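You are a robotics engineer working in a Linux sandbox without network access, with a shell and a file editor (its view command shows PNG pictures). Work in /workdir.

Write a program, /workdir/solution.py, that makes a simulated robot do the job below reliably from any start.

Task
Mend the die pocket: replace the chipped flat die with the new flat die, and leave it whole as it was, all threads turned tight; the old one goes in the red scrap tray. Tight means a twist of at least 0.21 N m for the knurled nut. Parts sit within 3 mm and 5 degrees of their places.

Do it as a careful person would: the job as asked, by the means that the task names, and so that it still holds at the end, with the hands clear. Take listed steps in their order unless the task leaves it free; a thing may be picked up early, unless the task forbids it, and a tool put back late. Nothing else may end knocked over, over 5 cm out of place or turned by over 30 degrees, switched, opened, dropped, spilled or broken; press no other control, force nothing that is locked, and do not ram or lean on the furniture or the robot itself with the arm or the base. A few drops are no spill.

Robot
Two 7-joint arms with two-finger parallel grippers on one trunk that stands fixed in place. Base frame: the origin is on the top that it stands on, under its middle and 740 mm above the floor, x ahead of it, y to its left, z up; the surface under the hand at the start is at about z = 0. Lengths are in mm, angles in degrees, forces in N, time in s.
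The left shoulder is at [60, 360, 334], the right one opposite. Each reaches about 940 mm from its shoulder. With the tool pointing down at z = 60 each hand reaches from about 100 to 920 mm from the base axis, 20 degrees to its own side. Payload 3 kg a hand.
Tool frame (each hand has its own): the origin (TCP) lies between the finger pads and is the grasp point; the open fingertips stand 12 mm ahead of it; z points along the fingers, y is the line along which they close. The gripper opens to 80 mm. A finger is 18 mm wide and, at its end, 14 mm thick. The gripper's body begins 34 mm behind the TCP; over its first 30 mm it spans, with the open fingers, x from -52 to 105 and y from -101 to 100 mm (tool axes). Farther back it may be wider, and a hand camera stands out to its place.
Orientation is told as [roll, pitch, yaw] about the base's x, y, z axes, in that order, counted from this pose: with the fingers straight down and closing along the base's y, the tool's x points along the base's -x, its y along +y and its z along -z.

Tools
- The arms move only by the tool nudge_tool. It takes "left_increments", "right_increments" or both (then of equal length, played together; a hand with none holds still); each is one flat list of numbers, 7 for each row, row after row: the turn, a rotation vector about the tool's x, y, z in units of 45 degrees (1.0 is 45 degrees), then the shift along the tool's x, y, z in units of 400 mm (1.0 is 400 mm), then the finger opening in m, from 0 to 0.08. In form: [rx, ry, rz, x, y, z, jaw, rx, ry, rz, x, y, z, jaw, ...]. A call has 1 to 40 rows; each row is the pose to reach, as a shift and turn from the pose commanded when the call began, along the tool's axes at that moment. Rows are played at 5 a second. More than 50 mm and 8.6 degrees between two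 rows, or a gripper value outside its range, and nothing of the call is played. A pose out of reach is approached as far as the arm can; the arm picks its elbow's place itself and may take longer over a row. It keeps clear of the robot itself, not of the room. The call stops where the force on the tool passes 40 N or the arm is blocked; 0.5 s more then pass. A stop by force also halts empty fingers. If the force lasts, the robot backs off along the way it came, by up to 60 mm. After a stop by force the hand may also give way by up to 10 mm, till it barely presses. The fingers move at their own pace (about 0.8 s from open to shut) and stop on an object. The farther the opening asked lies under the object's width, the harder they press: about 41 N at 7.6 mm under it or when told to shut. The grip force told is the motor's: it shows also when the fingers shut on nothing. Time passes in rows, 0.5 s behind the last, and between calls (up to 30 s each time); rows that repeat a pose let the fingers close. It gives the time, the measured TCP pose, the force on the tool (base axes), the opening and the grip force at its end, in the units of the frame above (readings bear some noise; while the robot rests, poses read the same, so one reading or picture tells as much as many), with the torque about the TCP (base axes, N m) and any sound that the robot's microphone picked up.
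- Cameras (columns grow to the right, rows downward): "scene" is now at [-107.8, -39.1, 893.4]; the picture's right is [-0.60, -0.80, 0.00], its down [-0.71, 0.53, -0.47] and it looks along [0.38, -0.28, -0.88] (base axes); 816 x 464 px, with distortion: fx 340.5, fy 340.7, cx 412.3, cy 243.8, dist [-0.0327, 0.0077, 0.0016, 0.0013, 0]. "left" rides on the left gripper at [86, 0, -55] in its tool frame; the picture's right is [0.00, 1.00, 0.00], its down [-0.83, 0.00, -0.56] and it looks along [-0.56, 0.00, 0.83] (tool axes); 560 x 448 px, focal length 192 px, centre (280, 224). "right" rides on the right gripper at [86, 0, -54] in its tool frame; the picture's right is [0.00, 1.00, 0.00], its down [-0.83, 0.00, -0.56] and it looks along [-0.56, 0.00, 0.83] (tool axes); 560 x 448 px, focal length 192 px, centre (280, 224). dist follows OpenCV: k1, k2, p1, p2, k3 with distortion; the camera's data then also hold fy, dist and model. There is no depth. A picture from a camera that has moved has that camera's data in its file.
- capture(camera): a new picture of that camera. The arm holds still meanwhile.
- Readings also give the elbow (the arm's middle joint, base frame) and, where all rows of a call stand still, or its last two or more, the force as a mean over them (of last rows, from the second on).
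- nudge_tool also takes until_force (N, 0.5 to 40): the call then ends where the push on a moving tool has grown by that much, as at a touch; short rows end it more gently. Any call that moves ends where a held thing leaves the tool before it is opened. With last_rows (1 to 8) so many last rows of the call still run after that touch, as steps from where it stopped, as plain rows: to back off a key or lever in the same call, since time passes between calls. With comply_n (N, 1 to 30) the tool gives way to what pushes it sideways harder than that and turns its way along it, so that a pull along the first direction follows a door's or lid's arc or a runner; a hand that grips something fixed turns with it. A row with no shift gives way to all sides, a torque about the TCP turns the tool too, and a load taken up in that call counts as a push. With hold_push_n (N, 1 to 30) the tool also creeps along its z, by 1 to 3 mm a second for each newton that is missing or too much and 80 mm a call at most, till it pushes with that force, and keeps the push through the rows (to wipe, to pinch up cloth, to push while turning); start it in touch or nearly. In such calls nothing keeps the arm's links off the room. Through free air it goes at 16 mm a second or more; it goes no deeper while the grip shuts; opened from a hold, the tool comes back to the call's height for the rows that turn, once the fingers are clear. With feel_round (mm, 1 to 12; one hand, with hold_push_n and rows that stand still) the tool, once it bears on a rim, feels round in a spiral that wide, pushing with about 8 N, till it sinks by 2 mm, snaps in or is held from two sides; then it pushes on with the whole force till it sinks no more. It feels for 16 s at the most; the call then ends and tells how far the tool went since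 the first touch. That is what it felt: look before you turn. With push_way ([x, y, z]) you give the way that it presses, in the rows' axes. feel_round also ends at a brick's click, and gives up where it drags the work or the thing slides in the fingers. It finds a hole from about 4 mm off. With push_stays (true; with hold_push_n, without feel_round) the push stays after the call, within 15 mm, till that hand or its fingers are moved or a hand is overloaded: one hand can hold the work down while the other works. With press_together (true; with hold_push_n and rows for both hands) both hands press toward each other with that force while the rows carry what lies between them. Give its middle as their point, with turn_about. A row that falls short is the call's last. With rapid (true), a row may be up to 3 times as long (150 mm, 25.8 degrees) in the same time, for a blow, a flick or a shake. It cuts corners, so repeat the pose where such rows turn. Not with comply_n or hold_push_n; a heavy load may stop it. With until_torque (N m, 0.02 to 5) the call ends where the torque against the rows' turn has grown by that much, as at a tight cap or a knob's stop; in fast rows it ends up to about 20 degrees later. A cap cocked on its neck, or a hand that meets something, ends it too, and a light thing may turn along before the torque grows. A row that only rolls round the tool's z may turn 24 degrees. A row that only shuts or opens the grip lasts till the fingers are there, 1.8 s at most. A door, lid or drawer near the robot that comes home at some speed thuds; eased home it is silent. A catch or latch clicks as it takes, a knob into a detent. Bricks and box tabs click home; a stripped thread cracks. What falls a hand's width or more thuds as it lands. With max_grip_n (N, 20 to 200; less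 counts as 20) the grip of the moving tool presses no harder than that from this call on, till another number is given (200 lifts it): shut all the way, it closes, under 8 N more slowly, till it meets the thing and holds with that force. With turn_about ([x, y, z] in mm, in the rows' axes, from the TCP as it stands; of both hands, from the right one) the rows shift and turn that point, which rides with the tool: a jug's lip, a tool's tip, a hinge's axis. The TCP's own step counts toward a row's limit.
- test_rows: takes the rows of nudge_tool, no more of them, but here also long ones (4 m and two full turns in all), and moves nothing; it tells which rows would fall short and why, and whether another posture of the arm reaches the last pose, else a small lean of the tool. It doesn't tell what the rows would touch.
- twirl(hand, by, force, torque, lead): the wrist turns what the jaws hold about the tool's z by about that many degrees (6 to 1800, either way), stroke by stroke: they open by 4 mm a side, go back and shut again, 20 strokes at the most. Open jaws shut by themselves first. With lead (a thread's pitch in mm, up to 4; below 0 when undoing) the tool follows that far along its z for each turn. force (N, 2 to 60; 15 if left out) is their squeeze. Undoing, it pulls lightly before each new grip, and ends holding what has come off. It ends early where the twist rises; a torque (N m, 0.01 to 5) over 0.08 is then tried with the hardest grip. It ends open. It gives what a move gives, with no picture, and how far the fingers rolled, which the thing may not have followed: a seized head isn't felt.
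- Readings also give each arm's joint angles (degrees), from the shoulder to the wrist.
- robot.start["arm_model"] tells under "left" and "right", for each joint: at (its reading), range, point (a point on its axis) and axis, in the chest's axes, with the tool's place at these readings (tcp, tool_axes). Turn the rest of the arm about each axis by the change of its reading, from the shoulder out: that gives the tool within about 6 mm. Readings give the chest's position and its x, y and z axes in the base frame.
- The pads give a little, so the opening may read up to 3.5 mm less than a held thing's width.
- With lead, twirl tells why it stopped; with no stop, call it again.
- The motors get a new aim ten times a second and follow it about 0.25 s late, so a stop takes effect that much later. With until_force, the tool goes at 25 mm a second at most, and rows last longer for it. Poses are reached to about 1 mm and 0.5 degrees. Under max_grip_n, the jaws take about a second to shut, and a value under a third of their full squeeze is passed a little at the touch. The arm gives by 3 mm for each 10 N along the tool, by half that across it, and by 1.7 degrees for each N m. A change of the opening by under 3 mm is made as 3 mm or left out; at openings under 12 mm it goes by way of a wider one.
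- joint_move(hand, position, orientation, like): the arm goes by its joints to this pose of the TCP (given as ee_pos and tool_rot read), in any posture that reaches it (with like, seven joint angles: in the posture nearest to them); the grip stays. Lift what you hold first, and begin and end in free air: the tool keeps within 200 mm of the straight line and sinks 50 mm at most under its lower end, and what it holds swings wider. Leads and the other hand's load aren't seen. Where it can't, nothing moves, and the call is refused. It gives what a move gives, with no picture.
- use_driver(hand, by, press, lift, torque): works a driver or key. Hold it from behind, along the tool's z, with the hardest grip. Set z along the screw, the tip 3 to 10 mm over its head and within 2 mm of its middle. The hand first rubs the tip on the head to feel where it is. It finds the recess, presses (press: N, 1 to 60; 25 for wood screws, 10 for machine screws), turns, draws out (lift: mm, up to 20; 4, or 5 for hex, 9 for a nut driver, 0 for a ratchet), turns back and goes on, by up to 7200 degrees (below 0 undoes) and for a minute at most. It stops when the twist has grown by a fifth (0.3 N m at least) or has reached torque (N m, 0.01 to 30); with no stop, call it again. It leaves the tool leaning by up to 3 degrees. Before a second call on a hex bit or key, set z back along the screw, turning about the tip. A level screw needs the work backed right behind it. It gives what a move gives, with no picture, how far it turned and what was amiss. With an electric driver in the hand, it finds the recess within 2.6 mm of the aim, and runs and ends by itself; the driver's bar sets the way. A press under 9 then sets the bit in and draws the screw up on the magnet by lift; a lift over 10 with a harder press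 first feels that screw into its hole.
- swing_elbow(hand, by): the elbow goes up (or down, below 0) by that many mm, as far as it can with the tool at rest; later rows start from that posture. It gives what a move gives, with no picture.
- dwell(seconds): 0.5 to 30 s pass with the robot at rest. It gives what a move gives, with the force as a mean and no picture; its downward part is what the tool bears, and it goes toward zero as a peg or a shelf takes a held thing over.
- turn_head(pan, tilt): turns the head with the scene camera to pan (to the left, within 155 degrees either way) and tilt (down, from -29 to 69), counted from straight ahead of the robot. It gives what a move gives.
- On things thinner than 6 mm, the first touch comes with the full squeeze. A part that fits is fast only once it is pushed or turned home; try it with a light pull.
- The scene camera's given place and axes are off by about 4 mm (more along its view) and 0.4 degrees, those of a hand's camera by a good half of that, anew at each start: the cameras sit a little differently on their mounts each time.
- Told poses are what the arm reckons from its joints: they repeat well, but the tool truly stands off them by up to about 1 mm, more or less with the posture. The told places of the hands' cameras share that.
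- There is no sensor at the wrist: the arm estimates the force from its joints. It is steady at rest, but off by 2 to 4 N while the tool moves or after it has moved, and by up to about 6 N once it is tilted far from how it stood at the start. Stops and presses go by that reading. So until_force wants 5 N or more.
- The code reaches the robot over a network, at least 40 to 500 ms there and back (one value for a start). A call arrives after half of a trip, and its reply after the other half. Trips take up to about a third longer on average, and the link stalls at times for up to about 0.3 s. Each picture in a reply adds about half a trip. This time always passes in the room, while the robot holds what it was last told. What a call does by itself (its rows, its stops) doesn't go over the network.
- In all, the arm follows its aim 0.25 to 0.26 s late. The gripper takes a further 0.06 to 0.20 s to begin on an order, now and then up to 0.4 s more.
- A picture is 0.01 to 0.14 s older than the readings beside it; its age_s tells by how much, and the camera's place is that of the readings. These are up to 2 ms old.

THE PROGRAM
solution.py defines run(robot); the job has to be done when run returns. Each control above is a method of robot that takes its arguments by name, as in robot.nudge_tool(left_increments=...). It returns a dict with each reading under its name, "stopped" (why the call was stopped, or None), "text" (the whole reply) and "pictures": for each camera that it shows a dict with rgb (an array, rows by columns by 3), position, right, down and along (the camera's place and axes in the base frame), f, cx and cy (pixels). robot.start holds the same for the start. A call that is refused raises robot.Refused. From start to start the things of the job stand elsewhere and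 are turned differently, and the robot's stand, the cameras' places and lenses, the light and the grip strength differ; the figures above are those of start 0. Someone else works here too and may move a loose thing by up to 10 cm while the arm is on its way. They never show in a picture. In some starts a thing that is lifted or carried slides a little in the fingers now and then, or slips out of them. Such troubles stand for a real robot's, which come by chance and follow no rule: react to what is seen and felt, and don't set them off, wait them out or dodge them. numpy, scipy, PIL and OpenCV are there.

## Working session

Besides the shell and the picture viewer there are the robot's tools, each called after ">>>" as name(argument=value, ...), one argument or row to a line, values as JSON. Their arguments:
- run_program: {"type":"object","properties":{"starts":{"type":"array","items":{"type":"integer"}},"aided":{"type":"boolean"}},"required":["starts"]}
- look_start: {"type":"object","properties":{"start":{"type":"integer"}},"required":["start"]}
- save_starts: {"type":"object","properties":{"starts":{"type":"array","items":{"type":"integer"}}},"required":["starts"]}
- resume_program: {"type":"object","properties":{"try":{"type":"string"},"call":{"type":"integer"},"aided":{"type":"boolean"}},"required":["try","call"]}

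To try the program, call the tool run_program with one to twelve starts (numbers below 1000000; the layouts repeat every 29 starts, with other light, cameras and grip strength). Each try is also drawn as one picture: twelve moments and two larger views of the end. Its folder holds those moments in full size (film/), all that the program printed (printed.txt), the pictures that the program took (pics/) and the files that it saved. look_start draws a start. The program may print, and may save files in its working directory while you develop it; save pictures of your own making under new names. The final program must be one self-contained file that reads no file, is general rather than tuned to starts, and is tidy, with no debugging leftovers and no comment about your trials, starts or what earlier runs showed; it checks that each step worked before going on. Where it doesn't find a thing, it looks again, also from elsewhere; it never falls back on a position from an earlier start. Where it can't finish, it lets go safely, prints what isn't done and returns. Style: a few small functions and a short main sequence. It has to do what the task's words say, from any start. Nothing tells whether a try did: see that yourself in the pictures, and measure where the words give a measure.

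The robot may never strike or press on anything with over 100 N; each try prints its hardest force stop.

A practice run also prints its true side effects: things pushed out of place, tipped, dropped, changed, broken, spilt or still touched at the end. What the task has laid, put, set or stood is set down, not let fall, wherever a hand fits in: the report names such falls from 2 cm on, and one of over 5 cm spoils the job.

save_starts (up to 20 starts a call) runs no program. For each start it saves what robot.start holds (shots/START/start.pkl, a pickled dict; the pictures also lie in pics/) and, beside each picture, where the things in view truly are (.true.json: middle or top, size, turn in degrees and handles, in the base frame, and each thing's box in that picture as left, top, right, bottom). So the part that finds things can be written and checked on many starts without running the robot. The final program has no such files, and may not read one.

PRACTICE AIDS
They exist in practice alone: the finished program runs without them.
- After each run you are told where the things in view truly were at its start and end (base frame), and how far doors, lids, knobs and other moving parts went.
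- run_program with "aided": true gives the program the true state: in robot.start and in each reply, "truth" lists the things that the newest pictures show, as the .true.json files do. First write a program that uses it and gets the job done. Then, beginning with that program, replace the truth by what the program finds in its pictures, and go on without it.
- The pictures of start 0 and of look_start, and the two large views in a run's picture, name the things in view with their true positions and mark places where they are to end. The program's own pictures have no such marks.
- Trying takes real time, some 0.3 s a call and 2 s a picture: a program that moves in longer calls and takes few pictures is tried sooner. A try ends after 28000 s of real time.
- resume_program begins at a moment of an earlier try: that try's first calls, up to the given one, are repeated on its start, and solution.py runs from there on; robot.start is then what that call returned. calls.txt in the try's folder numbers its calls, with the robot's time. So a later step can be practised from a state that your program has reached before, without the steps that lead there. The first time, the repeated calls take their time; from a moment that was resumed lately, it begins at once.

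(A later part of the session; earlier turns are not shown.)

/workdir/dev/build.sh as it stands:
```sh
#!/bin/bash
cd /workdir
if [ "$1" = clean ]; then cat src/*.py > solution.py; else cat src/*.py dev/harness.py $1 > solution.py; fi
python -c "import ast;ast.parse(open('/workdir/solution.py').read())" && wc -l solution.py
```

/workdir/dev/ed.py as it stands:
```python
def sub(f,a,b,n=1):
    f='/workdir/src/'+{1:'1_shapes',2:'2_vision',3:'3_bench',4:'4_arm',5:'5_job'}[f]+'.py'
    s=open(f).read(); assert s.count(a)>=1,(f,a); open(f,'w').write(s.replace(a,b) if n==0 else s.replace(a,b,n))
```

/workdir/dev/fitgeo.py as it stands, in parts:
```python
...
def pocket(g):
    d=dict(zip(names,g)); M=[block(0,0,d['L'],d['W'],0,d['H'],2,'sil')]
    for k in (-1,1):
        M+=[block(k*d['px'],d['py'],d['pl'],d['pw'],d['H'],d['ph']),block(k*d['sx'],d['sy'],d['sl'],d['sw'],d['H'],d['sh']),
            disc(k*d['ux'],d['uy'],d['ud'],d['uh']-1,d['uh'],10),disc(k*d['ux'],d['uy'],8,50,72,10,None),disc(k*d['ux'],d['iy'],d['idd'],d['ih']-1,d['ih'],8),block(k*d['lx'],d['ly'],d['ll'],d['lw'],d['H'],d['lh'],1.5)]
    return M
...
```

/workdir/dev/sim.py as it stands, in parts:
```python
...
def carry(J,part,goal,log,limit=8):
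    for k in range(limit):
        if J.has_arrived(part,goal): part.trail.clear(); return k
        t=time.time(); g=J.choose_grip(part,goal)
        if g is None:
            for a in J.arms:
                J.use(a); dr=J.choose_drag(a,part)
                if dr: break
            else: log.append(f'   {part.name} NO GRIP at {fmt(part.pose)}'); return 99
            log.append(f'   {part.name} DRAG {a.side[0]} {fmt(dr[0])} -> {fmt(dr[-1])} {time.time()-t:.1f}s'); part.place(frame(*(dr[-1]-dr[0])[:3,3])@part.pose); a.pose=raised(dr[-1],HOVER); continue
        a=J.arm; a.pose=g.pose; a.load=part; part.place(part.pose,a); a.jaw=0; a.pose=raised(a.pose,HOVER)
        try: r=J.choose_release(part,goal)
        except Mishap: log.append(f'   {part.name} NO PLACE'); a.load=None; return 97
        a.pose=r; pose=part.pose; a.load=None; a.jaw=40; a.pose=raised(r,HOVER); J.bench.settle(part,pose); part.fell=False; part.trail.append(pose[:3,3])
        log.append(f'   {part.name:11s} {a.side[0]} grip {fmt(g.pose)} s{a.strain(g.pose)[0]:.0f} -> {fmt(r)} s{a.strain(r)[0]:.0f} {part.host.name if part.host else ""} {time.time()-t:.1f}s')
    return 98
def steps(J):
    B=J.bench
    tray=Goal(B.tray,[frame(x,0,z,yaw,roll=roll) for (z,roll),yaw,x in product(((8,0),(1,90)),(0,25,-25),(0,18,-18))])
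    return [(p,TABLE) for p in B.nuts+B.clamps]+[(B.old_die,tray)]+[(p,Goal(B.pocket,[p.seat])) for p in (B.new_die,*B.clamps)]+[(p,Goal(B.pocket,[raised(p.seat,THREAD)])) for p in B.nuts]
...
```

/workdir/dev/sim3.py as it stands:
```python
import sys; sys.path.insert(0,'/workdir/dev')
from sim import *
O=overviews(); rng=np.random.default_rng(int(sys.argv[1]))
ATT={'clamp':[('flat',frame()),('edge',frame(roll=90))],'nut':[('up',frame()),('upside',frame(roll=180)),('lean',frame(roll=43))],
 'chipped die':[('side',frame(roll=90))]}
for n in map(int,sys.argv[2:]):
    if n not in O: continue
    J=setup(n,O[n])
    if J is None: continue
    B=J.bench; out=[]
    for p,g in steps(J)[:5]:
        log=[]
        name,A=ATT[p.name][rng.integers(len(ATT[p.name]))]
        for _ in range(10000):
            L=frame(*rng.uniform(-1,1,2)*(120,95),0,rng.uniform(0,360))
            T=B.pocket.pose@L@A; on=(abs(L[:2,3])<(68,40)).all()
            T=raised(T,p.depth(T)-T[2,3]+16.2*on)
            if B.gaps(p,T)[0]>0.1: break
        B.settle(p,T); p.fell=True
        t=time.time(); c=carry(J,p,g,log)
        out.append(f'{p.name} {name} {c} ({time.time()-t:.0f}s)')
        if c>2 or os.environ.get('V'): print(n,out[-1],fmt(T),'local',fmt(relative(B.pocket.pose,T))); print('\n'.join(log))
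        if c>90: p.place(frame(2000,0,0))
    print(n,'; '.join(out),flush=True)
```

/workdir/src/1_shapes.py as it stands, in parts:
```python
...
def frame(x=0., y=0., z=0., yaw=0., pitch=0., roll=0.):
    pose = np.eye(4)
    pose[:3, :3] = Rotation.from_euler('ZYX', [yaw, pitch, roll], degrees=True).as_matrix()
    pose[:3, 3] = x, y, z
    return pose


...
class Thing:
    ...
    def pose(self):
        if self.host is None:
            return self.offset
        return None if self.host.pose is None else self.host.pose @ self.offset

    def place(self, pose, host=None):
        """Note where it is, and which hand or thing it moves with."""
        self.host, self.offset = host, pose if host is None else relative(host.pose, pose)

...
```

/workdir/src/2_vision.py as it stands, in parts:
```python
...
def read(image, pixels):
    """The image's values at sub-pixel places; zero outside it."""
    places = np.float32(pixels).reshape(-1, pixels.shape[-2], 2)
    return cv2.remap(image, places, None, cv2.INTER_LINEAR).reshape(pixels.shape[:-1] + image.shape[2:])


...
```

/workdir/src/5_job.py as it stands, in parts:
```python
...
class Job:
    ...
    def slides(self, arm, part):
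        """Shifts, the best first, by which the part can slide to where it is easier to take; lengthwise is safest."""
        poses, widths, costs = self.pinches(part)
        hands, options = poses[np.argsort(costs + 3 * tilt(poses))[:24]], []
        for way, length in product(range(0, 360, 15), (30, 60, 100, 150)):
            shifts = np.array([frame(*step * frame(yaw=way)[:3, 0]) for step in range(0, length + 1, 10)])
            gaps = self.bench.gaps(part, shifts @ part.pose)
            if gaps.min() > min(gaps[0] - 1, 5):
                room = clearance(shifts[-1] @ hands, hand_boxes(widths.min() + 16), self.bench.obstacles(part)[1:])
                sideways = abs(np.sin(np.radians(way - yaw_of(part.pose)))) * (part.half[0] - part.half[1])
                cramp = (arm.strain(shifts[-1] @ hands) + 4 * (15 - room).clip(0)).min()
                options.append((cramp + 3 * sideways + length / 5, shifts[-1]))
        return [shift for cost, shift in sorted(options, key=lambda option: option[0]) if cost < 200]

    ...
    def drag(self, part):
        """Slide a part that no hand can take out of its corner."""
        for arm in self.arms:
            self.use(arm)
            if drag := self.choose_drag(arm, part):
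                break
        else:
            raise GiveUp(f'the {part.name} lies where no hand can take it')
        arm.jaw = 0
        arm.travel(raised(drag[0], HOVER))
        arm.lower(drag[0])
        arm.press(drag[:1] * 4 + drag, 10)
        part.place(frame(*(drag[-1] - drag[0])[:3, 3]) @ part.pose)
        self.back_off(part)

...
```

```bash
cd /workdir && python - <<'E'
import sys; sys.path.insert(0,'dev')
from ed import sub
sub(5,'''                options.append((cramp + 3 * sideways + length / 5, shifts[-1]))''','''                rut = sum(np.linalg.norm((shifts[-1] @ part.pose)[:3, 3] - used) < 40 for used in part.trail)
                options.append((cramp + 3 * sideways + 40 * rut + length / 5, shifts[-1]))''')
sub(5,'''        part.place(frame(*(drag[-1] - drag[0])[:3, 3]) @ part.pose)
''','''        part.trail.append(part.pose[:3, 3])
        part.place(frame(*(drag[-1] - drag[0])[:3, 3]) @ part.pose)
''')
s=open('dev/sim.py').read()
s=s.replace("part.place(frame(*(dr[-1]-dr[0])","part.trail.append(part.pose[:3,3]); part.place(frame(*(dr[-1]-dr[0])")
open('dev/sim.py','w').write(s)
s=open('dev/sim3.py').read()
s=s.replace("""    for p,g in steps(J)[:5]:
        log=[]
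""","""    for k,(p,g) in enumerate(steps(J)):
        log=[]
        if k<4: p.place(frame(2000,k*100,0)); continue
""").replace("'chipped die':[('side',frame(roll=90))]","'chipped die':[('side',frame(roll=90))],'new die':[('side',frame(roll=90))]").replace("if c>90: p.place(frame(2000,0,0))","if c>90: p.place(B.pocket.pose@p.seat,B.pocket) if k>4 else p.place(frame(2000,0,0))").replace("c>2 or","c>4 or").replace("carry(J,p,g,log)","carry(J,p,g,log,12)")
open('dev/sim3.py','w').write(s)
E
(timeout 570 python dev/sim3.py 1 $(seq 0 14) > /tmp/s1.txt 2>&1 & timeout 570 python dev/sim3.py 2 $(seq 15 28) > /tmp/s2.txt 2>&1; wait); cat /tmp/s1.txt /tmp/s2.txt | cut -c1-170
```

```text
0 chipped die side 1 (1s); new die side 4 (4s); clamp edge 2 (2s); clamp flat 1 (1s); nut upside 2 (5s); nut lean 2 (6s)
1 chipped die side 1 (1s); new die side 4 (5s); clamp flat 1 (1s); clamp flat 1 (1s); nut lean 1 (3s); nut upside 2 (5s)
2 chipped die side 1 (1s); new die side 3 (2s); clamp flat 1 (1s); clamp edge 2 (2s); nut lean 1 (2s); nut up 1 (4s)
3 chipped die side 1 (1s); new die side 4 (8s); clamp edge 2 (3s); clamp edge 3 (3s); nut lean 2 (7s); nut upside 3 (9s)
4 chipped die side 1 (1s); new die side 4 (6s); clamp edge 4 (34s); clamp edge 4 (33s); nut up 1 (3s); nut up 1 (1s)
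6 chipped die side 1 (1s); new die side 4 (7s); clamp flat 1 (1s); clamp edge 3 (3s); nut up 1 (3s); nut lean 2 (8s)
7 new die side 5 (9s) (377.5 -103.6 10.0 | -71.4 0.0 90.0) local (-80.0 79.0 2.0 | 56.6 0.0 90.0)
   new die DRAG l (366.9 -72.0 32.0 | -165.0 0.0 0.0) -> (341.0 24.6 32.0 | -165.0 0.0 0.0) 2.6s
   new die     l grip (351.6 -7.0 16.0 | -71.4 0.0 -0.0) s0 -> (400.0 420.0 16.0 | 0.0 0.0 0.0) s0  1.4s
   new die     l grip (404.0 420.0 17.2 | 0.0 45.0 -0.0) s0 -> (400.0 427.2 49.0 | -90.0 -45.0 0.0) s0  0.9s
   new die     l grip (404.0 420.0 66.0 | 0.0 -10.0 -0.0) s7 -> (420.7 330.0 39.7 | 0.0 55.0 0.0) s0  0.8s
   new die     l grip (396.0 330.0 30.0 | -0.0 0.0 0.0) s0 -> (263.1 -110.7 46.0 | -128.0 0.0 0.0) s0 die pocket 3.0s
7 chipped die side 1 (1s); new die side 5 (9s); clamp flat 1 (1s); clamp edge 3 (3s); nut lean 1 (3s); nut lean 1 (2s)
8 chipped die side 1 (1s); new die side 3 (3s); clamp edge 2 (2s); clamp flat 1 (1s); nut lean 1 (3s); nut lean 2 (7s)
10 clamp flat 99 (2s) (401.1 -150.0 6.0 | 165.5 0.0 0.0) local (31.6 91.4 -2.0 | -96.5 0.0 0.0)
   clamp NO GRIP at (401.1 -150.0 6.0 | 165.5 0.0 0.0)
10 chipped die side 2 (4s); new die side 3 (3s); clamp flat 99 (2s); clamp flat 1 (1s); nut upside 2 (5s); nut lean 1 (2s)
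11 chipped die side 1 (1s); new die side 3 (3s); clamp flat 1 (1s); clamp edge 3 (3s); nut lean 1 (3s); nut up 1 (3s)
12 chipped die side 1 (1s); new die side 3 (5s); clamp edge 3 (3s); clamp flat 1 (1s); nut lean 2 (5s); nut upside 2 (4s)
13 new die side 99 (8s) (417.0 -107.9 10.0 | 111.9 0.0 90.0) local (89.1 70.0 2.0 | 165.9 0.0 90.0)
   new die DRAG l (404.6 -77.1 32.0 | 0.0 15.0 0.0) -> (378.7 19.5 32.0 | -0.0 0.0 -0.0) 1.7s
   new die DRAG l (391.1 -11.3 32.0 | 0.0 0.0 0.0) -> (398.9 -40.3 32.0 | -0.0 0.0 0.0) 1.6s
   new die DRAG l (398.9 -40.3 32.0 | 0.0 0.0 0.0) -> (391.1 -11.3 32.0 | 0.0 0.0 0.0) 1.6s
   new die NO GRIP at (391.1 -11.3 10.0 | 111.9 0.0 90.0)
13 nut lean 10 (32s) (328.3 28.7 13.2 | -64.1 0.0 43.0) local (-73.5 78.5 5.2 | -10.1 0.0 43.0)
   nut DRAG l (328.3 28.7 38.3 | -150.0 -15.0 0.0) -> (380.3 -1.3 38.3 | -150.0 0.0 0.0) 2.9s
   nut DRAG l (380.3 -1.3 38.3 | 0.0 15.0 0.0) -> (395.3 -27.3 38.3 | -0.0 15.0 0.0) 2.7s
   nut DRAG l (395.3 -27.3 38.3 | 0.0 15.0 0.0) -> (374.1 -48.5 38.3 | 0.0 15.0 0.0) 2.6s
   nut DRAG l (374.1 -48.5 38.3 | 0.0 15.0 0.0) -> (395.3 -69.7 38.3 | 0.0 15.0 0.0) 2.7s
   nut DRAG l (395.3 -69.7 38.3 | 0.0 15.0 0.0) -> (410.3 -95.7 38.3 | 0.0 15.0 0.0) 2.6s
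   nut DRAG l (410.3 -95.7 38.3 | 0.0 15.0 0.0) -> (410.3 -65.7 38.3 | 0.0 15.0 0.0) 2.5s
   nut DRAG l (410.3 -65.7 38.3 | 0.0 15.0 0.0) -> (394.8 -7.8 38.3 | 0.0 0.0 0.0) 3.5s
   nut DRAG l (394.8 -7.8 38.3 | 0.0 0.0 0.0) -> (424.8 44.2 38.3 | 0.0 0.0 -0.0) 4.5s
   nut DRAG l (424.8 44.2 38.3 | 0.0 -15.0 0.0) -> (450.6 140.8 38.3 | 0.0 -15.0 0.0) 4.7s
   nut         l grip (455.7 143.2 13.0 | 25.9 2.0 0.0) s0 -> (338.0 -97.4 76.5 | -129.0 45.0 0.0) s0 die pocket 3.2s
13 chipped die side 1 (1s); new die side 99 (8s); clamp edge 2 (1s); clamp edge 2 (1s); nut lean 1 (2s); nut lean 10 (32s)
14 chipped die side 1 (1s); new die side 3 (3s); clamp flat 1 (1s); clamp flat 1 (1s); nut lean 1 (2s); nut lean 1 (2s)
15 chipped die side 2 (4s); new die side 4 (5s); clamp edge 2 (2s); clamp flat 1 (1s); nut lean 2 (8s); nut upside 2 (5s)
16 chipped die side 1 (1s); new die side 3 (3s); clamp edge 2 (2s); clamp flat 1 (1s); nut lean 1 (2s); nut upside 3 (9s)
17 chipped die side 1 (1s); new die side 3 (3s); clamp edge 2 (2s); clamp edge 4 (5s); nut lean 1 (3s); nut up 1 (2s)
18 chipped die side 2 (2s); new die side 3 (4s); clamp flat 1 (1s); clamp flat 1 (1s); nut lean 1 (3s); nut up 1 (3s)
19 chipped die side 1 (1s); new die side 4 (6s); clamp edge 2 (2s); clamp edge 3 (3s); nut up 1 (4s); nut up 1 (3s)
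20 chipped die side 1 (1s); new die side 3 (2s); clamp edge 3 (2s); clamp edge 2 (1s); nut up 1 (3s); nut up 1 (3s)
21 chipped die side 1 (1s); new die side 4 (4s); clamp flat 1 (1s); clamp edge 3 (2s); nut up 1 (3s); nut lean 2 (4s)
22 clamp flat 99 (1s) (118.4 -265.7 6.0 | 69.8 0.0 0.0) local (87.8 -89.3 -2.0 | 164.8 0.0 0.0)
   clamp NO GRIP at (118.4 -265.7 6.0 | 69.8 0.0 0.0)
22 chipped die side 1 (1s); new die side 3 (3s); clamp flat 2 (2s); clamp flat 99 (1s); nut upside 2 (5s); nut upside 2 (5s)
23 clamp flat 99 (2s) (513.8 -126.4 6.0 | 85.4 0.0 0.0) local (-109.3 54.4 -2.0 | -117.6 0.0 0.0)
   clamp NO GRIP at (513.8 -126.4 6.0 | 85.4 0.0 0.0)
23 chipped die side 2 (5s); new die side 4 (6s); clamp flat 99 (2s); clamp flat 1 (1s); nut upside 2 (5s); nut lean 2 (6s)
24 chipped die side 99 (4s) (19.8 -238.3 10.0 | -7.9 0.0 90.0) local (110.9 -59.8 2.0 | 87.1 0.0 90.0)
   chipped die DRAG l (-13.1 -233.7 32.0 | -90.0 -15.0 -20.0) -> (-71.1 -218.2 32.0 | -90.0 0.0 0.0) 2.2s
   chipped die NO GRIP at (-38.1 -222.8 10.0 | -7.9 0.0 90.0)
24 chipped die side 99 (4s); new die side 3 (3s); clamp edge 4 (4s); clamp flat 1 (1s); nut upside 4 (9s); nut up 1 (0s)
25 chipped die side 1 (1s); new die side 3 (6s); clamp edge 2 (2s); clamp flat 1 (1s); nut upside 2 (5s); nut lean 1 (3s)
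26 chipped die side 1 (1s); new die side 3 (3s); clamp edge 3 (5s); clamp flat 1 (1s); nut lean 1 (3s); nut lean 1 (4s)
27 nut up 99 (3s) (436.6 -322.6 11.0 | -2.6 0.0 -0.0) local (-68.3 93.2 3.0 | 134.4 0.0 0.0)
   nut NO GRIP at (436.6 -322.6 11.0 | -2.6 0.0 -0.0)
27 chipped die side 1 (1s); new die side 4 (6s); clamp flat 2 (1s); clamp flat 2 (2s); nut up 99 (3s); nut lean 2 (4s)
28 chipped die side 2 (2s); new die side 4 (7s); clamp flat 1 (1s); clamp edge 4 (27s); nut up 1 (3s); nut upside 3 (9s)
```

```bash
cd /workdir && dev/build.sh dev/p_drops.py
```

```text
1339 solution.py
```

>>> run_program(
  starts=[44,62,63,42,54,28,14,9,24,5,8,18],
  aided=true,
)

```text
start 44: the program ran to its end; ended at 1499 s after 1022 calls; force stops 2, the hardest at 40 N; side effects: none; picture: runs/036_start44/film.png
truly, at the start (base frame, mm): die pocket middle [314.0, -75.0, 37.0], turned -115.0 degrees; flat die middle [166.0, -71.0, 17.0], turned -87.0 degrees; die clamp middle [344.0, -52.0, 56.0], turned -115.0 degrees; die clamp middle [316.0, -112.0, 56.0], turned -115.0 degrees; knurled nut middle [343.0, -51.0, 70.0], turned -115.0 degrees; knurled nut middle [315.0, -111.0, 70.0], turned -115.0 degrees; chipped flat die middle [309.0, -72.0, 33.0], turned -115.0 degrees; red scrap tray top [350.0, 180.0, 4.0], turned -90.0 degrees; leaflet middle [540.0, -154.0, 133.0], turned -85.0 degrees; scrap tray middle [350.0, 180.0, 15.0], turned -90.0 degrees; job card middle [610.0, 370.0, 0.0], turned -103.0 degrees
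truly, at the end (base frame, mm): die pocket middle [315.0, -74.0, 37.0], turned -116.0 degrees; flat die middle [309.0, -71.0, 33.0], turned -116.0 degrees; die clamp middle [345.0, -52.0, 56.0], turned -116.0 degrees; die clamp middle [316.0, -111.0, 56.0], turned -116.0 degrees; knurled nut middle [344.0, -52.0, 70.0], turned 164.0 degrees; knurled nut middle [315.0, -111.0, 70.0], turned 157.0 degrees; chipped flat die middle [352.0, 194.0, 14.0], turned -89.0 degrees; red scrap tray top [350.0, 210.0, 4.0], turned -89.0 degrees
[240] DROP chipped die (346.5 26.8 135.6 | -103.2 27.0 7.3)
[242] Trying again: the chipped die slipped out of the fingers.
[284] Trying again: the hand does not get there.
[352] Trying again: stopped in row 12 (left hand): the force on the tool passed its limit at 40 N (the readings are from after the stop); the commanded pose is now the measured one.
[353] Trying again: stopped in row 1 (left hand): the force on the tool passed its limit at 40 N (the readings are from after the stop); the commanded pose is now the measured one.
[402] Trying again: the chipped die does not go down into its place.
[486] DROP new die (221.6 -75.8 134.9 | -98.5 8.3 -5.3)
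[488] Trying again: the new die slipped out of the fingers.
[1016] The die pocket is mended.
calls 1022 views 131 tests 431 clock 1499 wall 833 cpu 46

start 62: the program ran to its end; ended at 1947 s after 1367 calls; force stops 1, the hardest at 40 N; side effects: none; picture: runs/036_start62/film.png
truly, at the start (base frame, mm): die pocket middle [167.0, -51.0, 37.0], turned -137.0 degrees; flat die middle [159.0, -226.0, 17.0], turned -85.0 degrees; die clamp middle [202.0, -40.0, 56.0], turned -137.0 degrees; die clamp middle [154.0, -86.0, 56.0], turned -137.0 degrees; knurled nut middle [202.0, -40.0, 70.0], turned -137.0 degrees; knurled nut middle [154.0, -85.0, 70.0], turned -137.0 degrees; chipped flat die middle [162.0, -46.0, 33.0], turned -137.0 degrees; red scrap tray top [350.0, 180.0, 4.0], turned -90.0 degrees; leaflet middle [533.0, -59.0, 133.0], turned -86.0 degrees; job card middle [610.0, 370.0, 0.0], turned -103.0 degrees; scrap tray middle [350.0, 180.0, 15.0], turned -90.0 degrees; leaflet middle [891.0, -70.0, 133.0], turned 90.0 degrees
truly, at the end (base frame, mm): die pocket middle [169.0, -44.0, 37.0], turned -140.0 degrees; flat die middle [165.0, -39.0, 33.0], turned -140.0 degrees; die clamp middle [204.0, -36.0, 56.0], turned 41.0 degrees; die clamp middle [155.0, -79.0, 56.0], turned -138.0 degrees; knurled nut middle [204.0, -35.0, 70.0], turned -78.0 degrees; knurled nut middle [154.0, -77.0, 70.0], turned 120.0 degrees; chipped flat die middle [352.0, 180.0, 21.0], turned -90.0 degrees; red scrap tray top [350.0, 180.0, 4.0], turned -90.0 degrees
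[164] Trying again: the nut slipped out of the fingers.
[183] Trying again: the clamp slipped out of the fingers.
[247] Trying again: stopped in row 22 (left hand): the force on the tool passed its limit at 40 N (the readings are from after the stop); the commanded pose is now the measured one.
[440] DROP clamp (506.5 480.8 134.9 | -60.4 35.5 0.1)
[442] Trying again: the clamp slipped out of the fingers.
[762] Trying again: the clamp slipped out of the fingers.
[1131] Trying again: the nut slipped out of the fingers.
[1148] DROP nut (219.0 -65.2 136.3 | -161.7 17.9 -17.8)
[1150] Trying again: the nut slipped out of the fingers.
[1362] The die pocket is mended.
calls 1367 views 147 tests 745 clock 1946 wall 1016 cpu 108

start 63: the program ran to its end; ended at 1347 s after 660 calls; force stops 0; side effects: none; picture: runs/036_start63/film.png
truly, at the start (base frame, mm): die pocket middle [330.0, -93.0, 37.0], turned 132.0 degrees; flat die middle [264.0, 75.0, 17.0], turned 102.0 degrees; die clamp middle [340.0, -129.0, 56.0], turned 132.0 degrees; die clamp middle [296.0, -80.0, 56.0], turned 132.0 degrees; knurled nut middle [340.0, -128.0, 70.0], turned 132.0 degrees; knurled nut middle [296.0, -79.0, 70.0], turned 132.0 degrees; chipped flat die middle [335.0, -89.0, 33.0], turned 132.0 degrees; red scrap tray top [114.0, -132.0, 4.0], turned -75.0 degrees
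truly, at the end (base frame, mm): die pocket middle [329.0, -91.0, 37.0], turned 130.0 degrees; flat die middle [334.0, -87.0, 33.0], turned 130.0 degrees; die clamp middle [337.0, -127.0, 56.0], turned 129.0 degrees; die clamp middle [295.0, -77.0, 56.0], turned 129.0 degrees; knurled nut middle [337.0, -126.0, 70.0], turned 34.0 degrees; knurled nut middle [295.0, -76.0, 70.0], turned 32.0 degrees; chipped flat die middle [116.0, -150.0, 21.0], turned 104.0 degrees; red scrap tray top [114.0, -132.0, 4.0], turned -75.0 degrees
[217] DROP clamp (418.3 179.5 135.1 | -108.7 0.1 -0.0)
[219] Trying again: the clamp slipped out of the fingers.
[279] DROP new die (294.5 12.0 134.3 | -61.5 23.1 22.4)
[281] Trying again: the new die slipped out of the fingers.
[423] DROP clamp (372.1 -197.4 135.1 | -147.2 35.1 -7.6)
[425] Trying again: the clamp slipped out of the fingers.
[654] The die pocket is mended.
calls 660 views 104 tests 166 clock 1347 wall 689 cpu 31

start 42: the program ran to its end; ended at 768 s after 607 calls; force stops 0; side effects: none; picture: runs/036_start42/film.png
truly, at the start (base frame, mm): die pocket middle [308.0, -77.0, 37.0], turned -54.0 degrees; flat die middle [116.0, -179.0, 17.0], turned -119.0 degrees; die clamp middle [303.0, -40.0, 56.0], turned -54.0 degrees; die clamp middle [341.0, -93.0, 56.0], turned -54.0 degrees; knurled nut middle [302.0, -40.0, 70.0], turned -54.0 degrees; knurled nut middle [341.0, -94.0, 70.0], turned -54.0 degrees; chipped flat die middle [303.0, -80.0, 33.0], turned -54.0 degrees; red scrap tray top [350.0, 130.0, 4.0], turned -90.0 degrees; leaflet middle [555.0, -189.0, 133.0], turned -78.0 degrees; job card middle [610.0, 320.0, 0.0], turned -103.0 degrees; scrap tray middle [350.0, 130.0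, 15.0], turned -90.0 degrees
truly, at the end (base frame, mm): die pocket middle [309.0, -76.0, 37.0], turned -54.0 degrees; flat die middle [304.0, -80.0, 33.0], turned -54.0 degrees; die clamp middle [337.0, 72.0, 17.0], turned -93.0 degrees; die clamp middle [223.0, 42.0, 6.0], turned 177.0 degrees; knurled nut middle [490.0, 150.0, 8.0], turned -85.0 degrees; knurled nut middle [310.0, -299.0, 8.0], turned -125.0 degrees; chipped flat die middle [352.0, 131.0, 21.0], turned -91.0 degrees; red scrap tray top [350.0, 127.0, 4.0], turned -91.0 degrees
[220] DROP clamp (235.5 5.5 134.9 | -148.4 2.2 -26.2)
[222] Trying again: the clamp slipped out of the fingers.
[288] DROP new die (270.5 -104.5 134.9 | -67.7 10.9 -9.4)
[290] Trying again: the new die slipped out of the fingers.
[348] Trying again: the hand does not get there.
[471] DROP clamp (348.2 51.6 135.1 | -136.9 0.0 -0.1)
[473] Trying again: the clamp slipped out of the fingers.
[605] Stopped: the clamp lies where no hand can take it. Not done: put the clamp in its place; put the clamp in its place; screw a nut on tight; screw a nut on tight; check the whole pocket.
calls 607 views 81 tests 246 clock 768 wall 433 cpu 34

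start 54: the program ran to its end; ended at 931 s after 1436 calls; force stops 0; side effects: none; picture: runs/036_start54/film.png
truly, at the start (base frame, mm): die pocket middle [287.0, -99.0, 37.0], turned -61.0 degrees; flat die middle [364.0, -335.0, 17.0], turned 106.0 degrees; die clamp middle [286.0, -62.0, 56.0], turned -61.0 degrees; die clamp middle [318.0, -119.0, 56.0], turned -61.0 degrees; knurled nut middle [285.0, -62.0, 70.0], turned -61.0 degrees; knurled nut middle [317.0, -120.0, 70.0], turned -61.0 degrees; chipped flat die middle [282.0, -102.0, 33.0], turned -61.0 degrees; red scrap tray top [350.0, 130.0, 4.0], turned -90.0 degrees; leaflet middle [550.0, -44.0, 133.0], turned -94.0 degrees; scrap tray middle [350.0, 130.0, 15.0], turned -90.0 degrees; job card middle [610.0, 320.0, 0.0], turned -103.0 degrees
truly, at the end (base frame, mm): 
[117] DROP nut (482.5 281.7 250.0 | -99.7 -11.6 -7.6)
[119] Trying again: the nut slipped out of the fingers.
[290] DROP chipped die (330.9 -2.7 135.1 | -77.0 -22.2 20.5)
[292] Trying again: the chipped die slipped out of the fingers.
[522] DROP new die (319.5 -199.8 135.2 | -142.7 5.9 15.3)
[524] Trying again: the new die slipped out of the fingers.
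[942] Trying again: there is no place to put the new die.
[948] Trying again: the hand does not get there.
[972] Trying again: there is no place to put the new die.
[996] Trying again: there is no place to put the new die.
[1020] Trying again: there is no place to put the new die.
[1044] Trying again: there is no place to put the new die.
[1068] Trying again: there is no place to put the new die.
[1092] Trying again: there is no place to put the new die.
[1116] Trying again: there is no place to put the new die.
[1140] Trying again: there is no place to put the new die.
[1164] Trying again: there is no place to put the new die.
[1188] Trying again: there is no place to put the new die.
[1212] Trying again: there is no place to put the new die.
[1236] Trying again: there is no place to put the new die.
[1260] Trying again: there is no place to put the new die.
[1284] Trying again: there is no place to put the new die.
[1308] Trying again: there is no place to put the new die.
[1332] Trying again: there is no place to put the new die.
[1356] Trying again: there is no place to put the new die.
[1380] Trying again: there is no place to put the new die.
[1404] Trying again: there is no place to put the new die.
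[1428] Trying again: there is no place to put the new die.
[1428] Stopped: it failed again and again. Not done: put the new die in its place; put the clamp in its place; put the clamp in its place; screw a nut on tight; screw a nut on tight; check the whole pocket.
calls 1436 views 102 tests 986 clock 931 wall 711 cpu 51

start 28: the program ran to its end; ended at 848 s after 531 calls; force stops 0; side effects: dp scrap was pushed out of place; dp worn was dropped, not set down; picture: runs/036_start28/film.png
truly, at the start (base frame, mm): die pocket middle [181.0, -90.0, 37.0], turned -121.0 degrees; flat die middle [65.0, -240.0, 17.0], turned -20.0 degrees; die clamp middle [212.0, -70.0, 56.0], turned -121.0 degrees; die clamp middle [178.0, -127.0, 56.0], turned -121.0 degrees; knurled nut middle [211.0, -70.0, 70.0], turned -121.0 degrees; knurled nut middle [178.0, -127.0, 70.0], turned -121.0 degrees; chipped flat die middle [175.0, -87.0, 33.0], turned -121.0 degrees; red scrap tray top [300.0, 130.0, 4.0], turned -90.0 degrees; leaflet middle [543.0, -13.0, 133.0], turned -95.0 degrees; leaflet middle [841.0, -120.0, 133.0], turned 90.0 degrees; job card middle [820.0, -560.0, 0.0], turned 77.0 degrees; job card middle [560.0, 320.0, 0.0], turned -103.0 degrees; scrap tray middle [300.0, 130.0, 15.0], turned -90.0 degrees
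truly, at the end (base frame, mm): die pocket middle [181.0, -90.0, 37.0], turned -121.0 degrees; flat die middle [65.0, -240.0, 17.0], turned -20.0 degrees; die clamp middle [340.0, -148.0, 6.0], turned -150.0 degrees; die clamp middle [306.0, -183.0, 6.0], turned 35.0 degrees; knurled nut middle [310.0, -241.0, 8.0], turned -173.0 degrees; knurled nut middle [400.0, 360.0, 8.0], turned -104.0 degrees; chipped flat die middle [299.0, 205.0, 14.0], turned -80.0 degrees; red scrap tray top [305.0, 189.0, 4.0], turned -94.0 degrees
[212] DROP clamp (248.5 -95.1 134.8 | -42.1 -0.1 0.1)
[214] Trying again: the clamp slipped out of the fingers.
[250] DROP chipped die (285.8 74.1 135.1 | -96.7 -14.8 -1.8)
[252] Trying again: the chipped die slipped out of the fingers.
[526] Stopped: the chipped die is nowhere to be seen. Not done: put the chipped die in the scrap tray; put the new die in its place; put the clamp in its place; put the clamp in its place; screw a nut on tight; screw a nut on tight; check the whole pocket.
calls 531 views 96 tests 184 clock 848 wall 596 cpu 170

start 14: the program ran to its end; ended at 1198 s after 761 calls; force stops 0; side effects: none; picture: runs/036_start14/film.png
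truly, at the start (base frame, mm): die pocket middle [276.0, 0.0, 37.0], turned -138.0 degrees; flat die middle [187.0, -292.0, 17.0], turned 127.0 degrees; die clamp middle [311.0, 10.0, 56.0], turned -138.0 degrees; die clamp middle [263.0, -35.0, 56.0], turned -138.0 degrees; knurled nut middle [311.0, 11.0, 70.0], turned -138.0 degrees; knurled nut middle [262.0, -34.0, 70.0], turned -138.0 degrees; chipped flat die middle [272.0, 5.0, 33.0], turned -138.0 degrees; red scrap tray top [400.0, 180.0, 4.0], turned -90.0 degrees; job card middle [660.0, 370.0, 0.0], turned -103.0 degrees; leaflet middle [591.0, 64.0, 133.0], turned -98.0 degrees; scrap tray middle [400.0, 180.0, 15.0], turned -90.0 degrees
truly, at the end (base frame, mm): die pocket middle [276.0, 1.0, 37.0], turned -138.0 degrees; flat die middle [272.0, 6.0, 33.0], turned -138.0 degrees; die clamp middle [312.0, 10.0, 56.0], turned -139.0 degrees; die clamp middle [263.0, -34.0, 56.0], turned -138.0 degrees; knurled nut middle [311.0, 11.0, 70.0], turned 178.0 degrees; knurled nut middle [262.0, -33.0, 70.0], turned 137.0 degrees; chipped flat die middle [400.0, 181.0, 21.0], turned -90.0 degrees; red scrap tray top [400.0, 180.0, 4.0], turned -90.0 degrees
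[107] DROP nut (342.4 -150.1 135.6 | 25.6 -6.0 -9.2)
[109] Trying again: the nut slipped out of the fingers.
[432] DROP new die (427.1 -465.0 135.0 | 65.0 0.0 0.0)
[434] Trying again: the new die slipped out of the fingers.
[517] DROP clamp (336.1 -112.2 135.1 | 119.4 -13.6 -8.5)
[519] Trying again: the clamp slipped out of the fingers.
[756] The die pocket is mended.
calls 761 views 108 tests 244 clock 1198 wall 698 cpu 37

start 9: the program ran to its end; ended at 1011 s after 868 calls; force stops 0; side effects: none; picture: runs/036_start9/film.png
truly, at the start (base frame, mm): die pocket middle [97.0, -150.0, 37.0], turned -72.0 degrees; flat die middle [409.0, -42.0, 17.0], turned -10.0 degrees; die clamp middle [103.0, -114.0, 56.0], turned -72.0 degrees; die clamp middle [123.0, -176.0, 56.0], turned -72.0 degrees; knurled nut middle [102.0, -114.0, 70.0], turned -72.0 degrees; knurled nut middle [122.0, -177.0, 70.0], turned -72.0 degrees; chipped flat die middle [91.0, -152.0, 33.0], turned -72.0 degrees; red scrap tray top [400.0, 180.0, 4.0], turned -90.0 degrees; leaflet middle [622.0, -110.0, 133.0], turned -94.0 degrees
truly, at the end (base frame, mm): die pocket middle [97.0, -150.0, 37.0], turned -72.0 degrees; flat die middle [27.0, -164.0, 10.0], turned -73.0 degrees; die clamp middle [189.0, 29.0, 6.0], turned -60.0 degrees; die clamp middle [367.0, -191.0, 6.0], turned -59.0 degrees; knurled nut middle [281.0, -60.0, 8.0], turned -74.0 degrees; knurled nut middle [311.0, -150.0, 8.0], turned -174.0 degrees; chipped flat die middle [417.0, 246.0, 14.0], turned -97.0 degrees; red scrap tray top [414.0, 229.0, 4.0], turned -96.0 degrees
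[232] DROP clamp (363.3 -206.9 135.0 | -151.6 -3.6 19.9)
[234] Trying again: the clamp slipped out of the fingers.
[270] DROP chipped die (360.8 65.8 135.0 | -84.1 3.1 2.4)
[272] Trying again: the chipped die slipped out of the fingers.
[474] Trying again: the new die slipped out of the fingers.
[511] DROP new die (91.7 -152.2 135.0 | -72.0 4.7 -2.0)
[513] Trying again: the new die slipped out of the fingers.
[866] Stopped: the new die lies where no hand can take it. Not done: put the new die in its place; put the clamp in its place; put the clamp in its place; screw a nut on tight; screw a nut on tight; check the whole pocket.
calls 868 views 108 tests 454 clock 1010 wall 673 cpu 86

start 24: the program ran to its end; ended at 1337 s after 1006 calls; force stops 0; side effects: none; picture: runs/036_start24/film.png
truly, at the start (base frame, mm): die pocket middle [89.0, -133.0, 37.0], turned -95.0 degrees; flat die middle [333.0, -121.0, 17.0], turned -157.0 degrees; die clamp middle [109.0, -102.0, 56.0], turned -95.0 degrees; die clamp middle [102.0, -168.0, 56.0], turned -95.0 degrees; knurled nut middle [108.0, -102.0, 70.0], turned -95.0 degrees; knurled nut middle [101.0, -168.0, 70.0], turned -95.0 degrees; chipped flat die middle [83.0, -133.0, 33.0], turned -95.0 degrees; red scrap tray top [350.0, 130.0, 4.0], turned -90.0 degrees; leaflet middle [548.0, -12.0, 133.0], turned -96.0 degrees; scrap tray middle [350.0, 130.0, 15.0], turned -90.0 degrees; leaflet middle [891.0, -120.0, 133.0], turned 90.0 degrees
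truly, at the end (base frame, mm): die pocket middle [89.0, -130.0, 37.0], turned -97.0 degrees; flat die middle [83.0, -130.0, 33.0], turned -98.0 degrees; die clamp middle [110.0, -100.0, 56.0], turned 83.0 degrees; die clamp middle [102.0, -165.0, 56.0], turned -97.0 degrees; knurled nut middle [109.0, -100.0, 70.0], turned 113.0 degrees; knurled nut middle [101.0, -165.0, 70.0], turned 120.0 degrees; chipped flat die middle [353.0, 130.0, 21.0], turned -90.0 degrees; red scrap tray top [350.0, 130.0, 4.0], turned -90.0 degrees
[107] DROP nut (254.0 -46.6 135.4 | -162.8 4.3 4.6)
[109] Trying again: the nut slipped out of the fingers.
[314] DROP new die (117.1 -146.5 135.2 | -107.9 5.7 8.9)
[316] Trying again: the new die slipped out of the fingers.
[642] Trying again: the hand does not get there.
[656] Trying again: the hand does not get there.
[695] Trying again: stopped in row 1 (left hand): the arm was blocked (arm near the robot's body); the commanded pose is now the measured one.
[708] Trying again: stopped in row 1 (left hand): the arm was blocked (arm near the robot's body); the commanded pose is now the measured one.
[751] DROP clamp (110.5 -102.0 135.0 | 174.3 0.4 -0.4)
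[753] Trying again: the clamp slipped out of the fingers.
[999] The die pocket is mended.
calls 1006 views 148 tests 342 clock 1337 wall 788 cpu 77

start 5: the program ran to its end; ended at 375 s after 245 calls; force stops 0; side effects: dp nut0 on the floor; picture: runs/036_start5/film.png
truly, at the start (base frame, mm): die pocket middle [330.0, -93.0, 37.0], turned 132.0 degrees; flat die middle [264.0, 75.0, 17.0], turned 102.0 degrees; die clamp middle [340.0, -129.0, 56.0], turned 132.0 degrees; die clamp middle [296.0, -80.0, 56.0], turned 132.0 degrees; knurled nut middle [340.0, -128.0, 70.0], turned 132.0 degrees; knurled nut middle [296.0, -79.0, 70.0], turned 132.0 degrees; chipped flat die middle [335.0, -89.0, 33.0], turned 132.0 degrees; red scrap tray top [114.0, -132.0, 4.0], turned -75.0 degrees
truly, at the end (base frame, mm): die pocket middle [330.0, -93.0, 37.0], turned 132.0 degrees; flat die middle [264.0, 75.0, 17.0], turned 102.0 degrees; die clamp middle [340.0, -129.0, 56.0], turned 132.0 degrees; die clamp middle [296.0, -80.0, 56.0], turned 132.0 degrees; knurled nut middle [296.0, -79.0, 70.0], turned 132.0 degrees; chipped flat die middle [335.0, -89.0, 33.0], turned 132.0 degrees; red scrap tray top [114.0, -132.0, 4.0], turned -75.0 degrees
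[106] DROP nut (364.0 -51.8 135.8 | 19.9 -8.7 2.8)
[108] Trying again: the nut slipped out of the fingers.
[237] Stopped: the nut is nowhere to be seen. Not done: lay a nut aside; undo a nut; lay a nut aside; lay a clamp aside; lay a clamp aside; put the chipped die in the scrap tray; put the new die in its place; put the clamp in its place; put the clamp in its place; screw a nut on tight; screw a nut on tight; check the whole pocket.
calls 245 views 44 tests 93 clock 375 wall 234 cpu 58

start 8: the program ran to its end; ended at 377 s after 239 calls; force stops 0; side effects: none; picture: runs/036_start8/film.png
truly, at the start (base frame, mm): die pocket middle [237.0, -116.0, 37.0], turned -106.0 degrees; flat die middle [448.0, -421.0, 17.0], turned -17.0 degrees; die clamp middle [263.0, -89.0, 56.0], turned -106.0 degrees; die clamp middle [245.0, -152.0, 56.0], turned -106.0 degrees; knurled nut middle [262.0, -88.0, 70.0], turned -106.0 degrees; knurled nut middle [244.0, -152.0, 70.0], turned -106.0 degrees; chipped flat die middle [232.0, -114.0, 33.0], turned -106.0 degrees; red scrap tray top [400.0, 80.0, 4.0], turned -90.0 degrees; leaflet middle [643.0, -174.0, 133.0], turned -92.0 degrees; scrap tray middle [400.0, 80.0, 15.0], turned -90.0 degrees; job card middle [660.0, 270.0, 0.0], turned -103.0 degrees
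truly, at the end (base frame, mm): die pocket middle [238.0, -116.0, 37.0], turned -106.0 degrees; flat die middle [448.0, -421.0, 17.0], turned -17.0 degrees; die clamp middle [263.0, -89.0, 56.0], turned -106.0 degrees; die clamp middle [245.0, -152.0, 56.0], turned -106.0 degrees; knurled nut middle [536.0, -135.0, 14.0], turned 180.0 degrees; knurled nut middle [244.0, -152.0, 70.0], turned -106.0 degrees; chipped flat die middle [232.0, -114.0, 33.0], turned -106.0 degrees; red scrap tray top [400.0, 80.0, 4.0], turned -90.0 degrees
[106] DROP nut (288.5 -119.7 135.7 | 161.0 15.3 26.5)
[108] Trying again: the nut slipped out of the fingers.
[234] Stopped: the nut is nowhere to be seen. Not done: lay a nut aside; undo a nut; lay a nut aside; lay a clamp aside; lay a clamp aside; put the chipped die in the scrap tray; put the new die in its place; put the clamp in its place; put the clamp in its place; screw a nut on tight; screw a nut on tight; check the whole pocket.
calls 239 views 44 tests 92 clock 377 wall 255 cpu 66

start 18: the program ran to its end; ended at 1026 s after 678 calls; force stops 0; side effects: none; picture: runs/036_start18/film.png
truly, at the start (base frame, mm): die pocket middle [222.0, 3.0, 37.0], turned -103.0 degrees; flat die middle [80.0, -178.0, 17.0], turned 2.0 degrees; die clamp middle [246.0, 31.0, 56.0], turned -103.0 degrees; die clamp middle [232.0, -33.0, 56.0], turned -103.0 degrees; knurled nut middle [245.0, 32.0, 70.0], turned -103.0 degrees; knurled nut middle [231.0, -33.0, 70.0], turned -103.0 degrees; chipped flat die middle [216.0, 4.0, 33.0], turned -103.0 degrees; red scrap tray top [400.0, 180.0, 4.0], turned -90.0 degrees; leaflet middle [661.0, -83.0, 133.0], turned -91.0 degrees; job card middle [660.0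, 370.0, 0.0], turned -103.0 degrees; scrap tray middle [400.0, 180.0, 15.0], turned -90.0 degrees
truly, at the end (base frame, mm): die pocket middle [220.0, -1.0, 37.0], turned -104.0 degrees; flat die middle [214.0, 1.0, 33.0], turned -104.0 degrees; die clamp middle [245.0, 26.0, 56.0], turned -103.0 degrees; die clamp middle [229.0, -37.0, 56.0], turned -104.0 degrees; knurled nut middle [244.0, 27.0, 70.0], turned -131.0 degrees; knurled nut middle [228.0, -37.0, 70.0], turned 161.0 degrees; chipped flat die middle [400.0, 181.0, 21.0], turned -90.0 degrees; red scrap tray top [400.0, 180.0, 4.0], turned -90.0 degrees
[106] DROP nut (322.9 -53.4 135.1 | 16.8 9.1 19.9)
[108] Trying again: the nut slipped out of the fingers.
[250] DROP chipped die (370.2 157.9 135.0 | 88.0 0.4 0.1)
[252] Trying again: the chipped die slipped out of the fingers.
[429] Trying again: the nut slipped out of the fingers.
[673] The die pocket is mended.
calls 678 views 108 tests 184 clock 1026 wall 625 cpu 57
```

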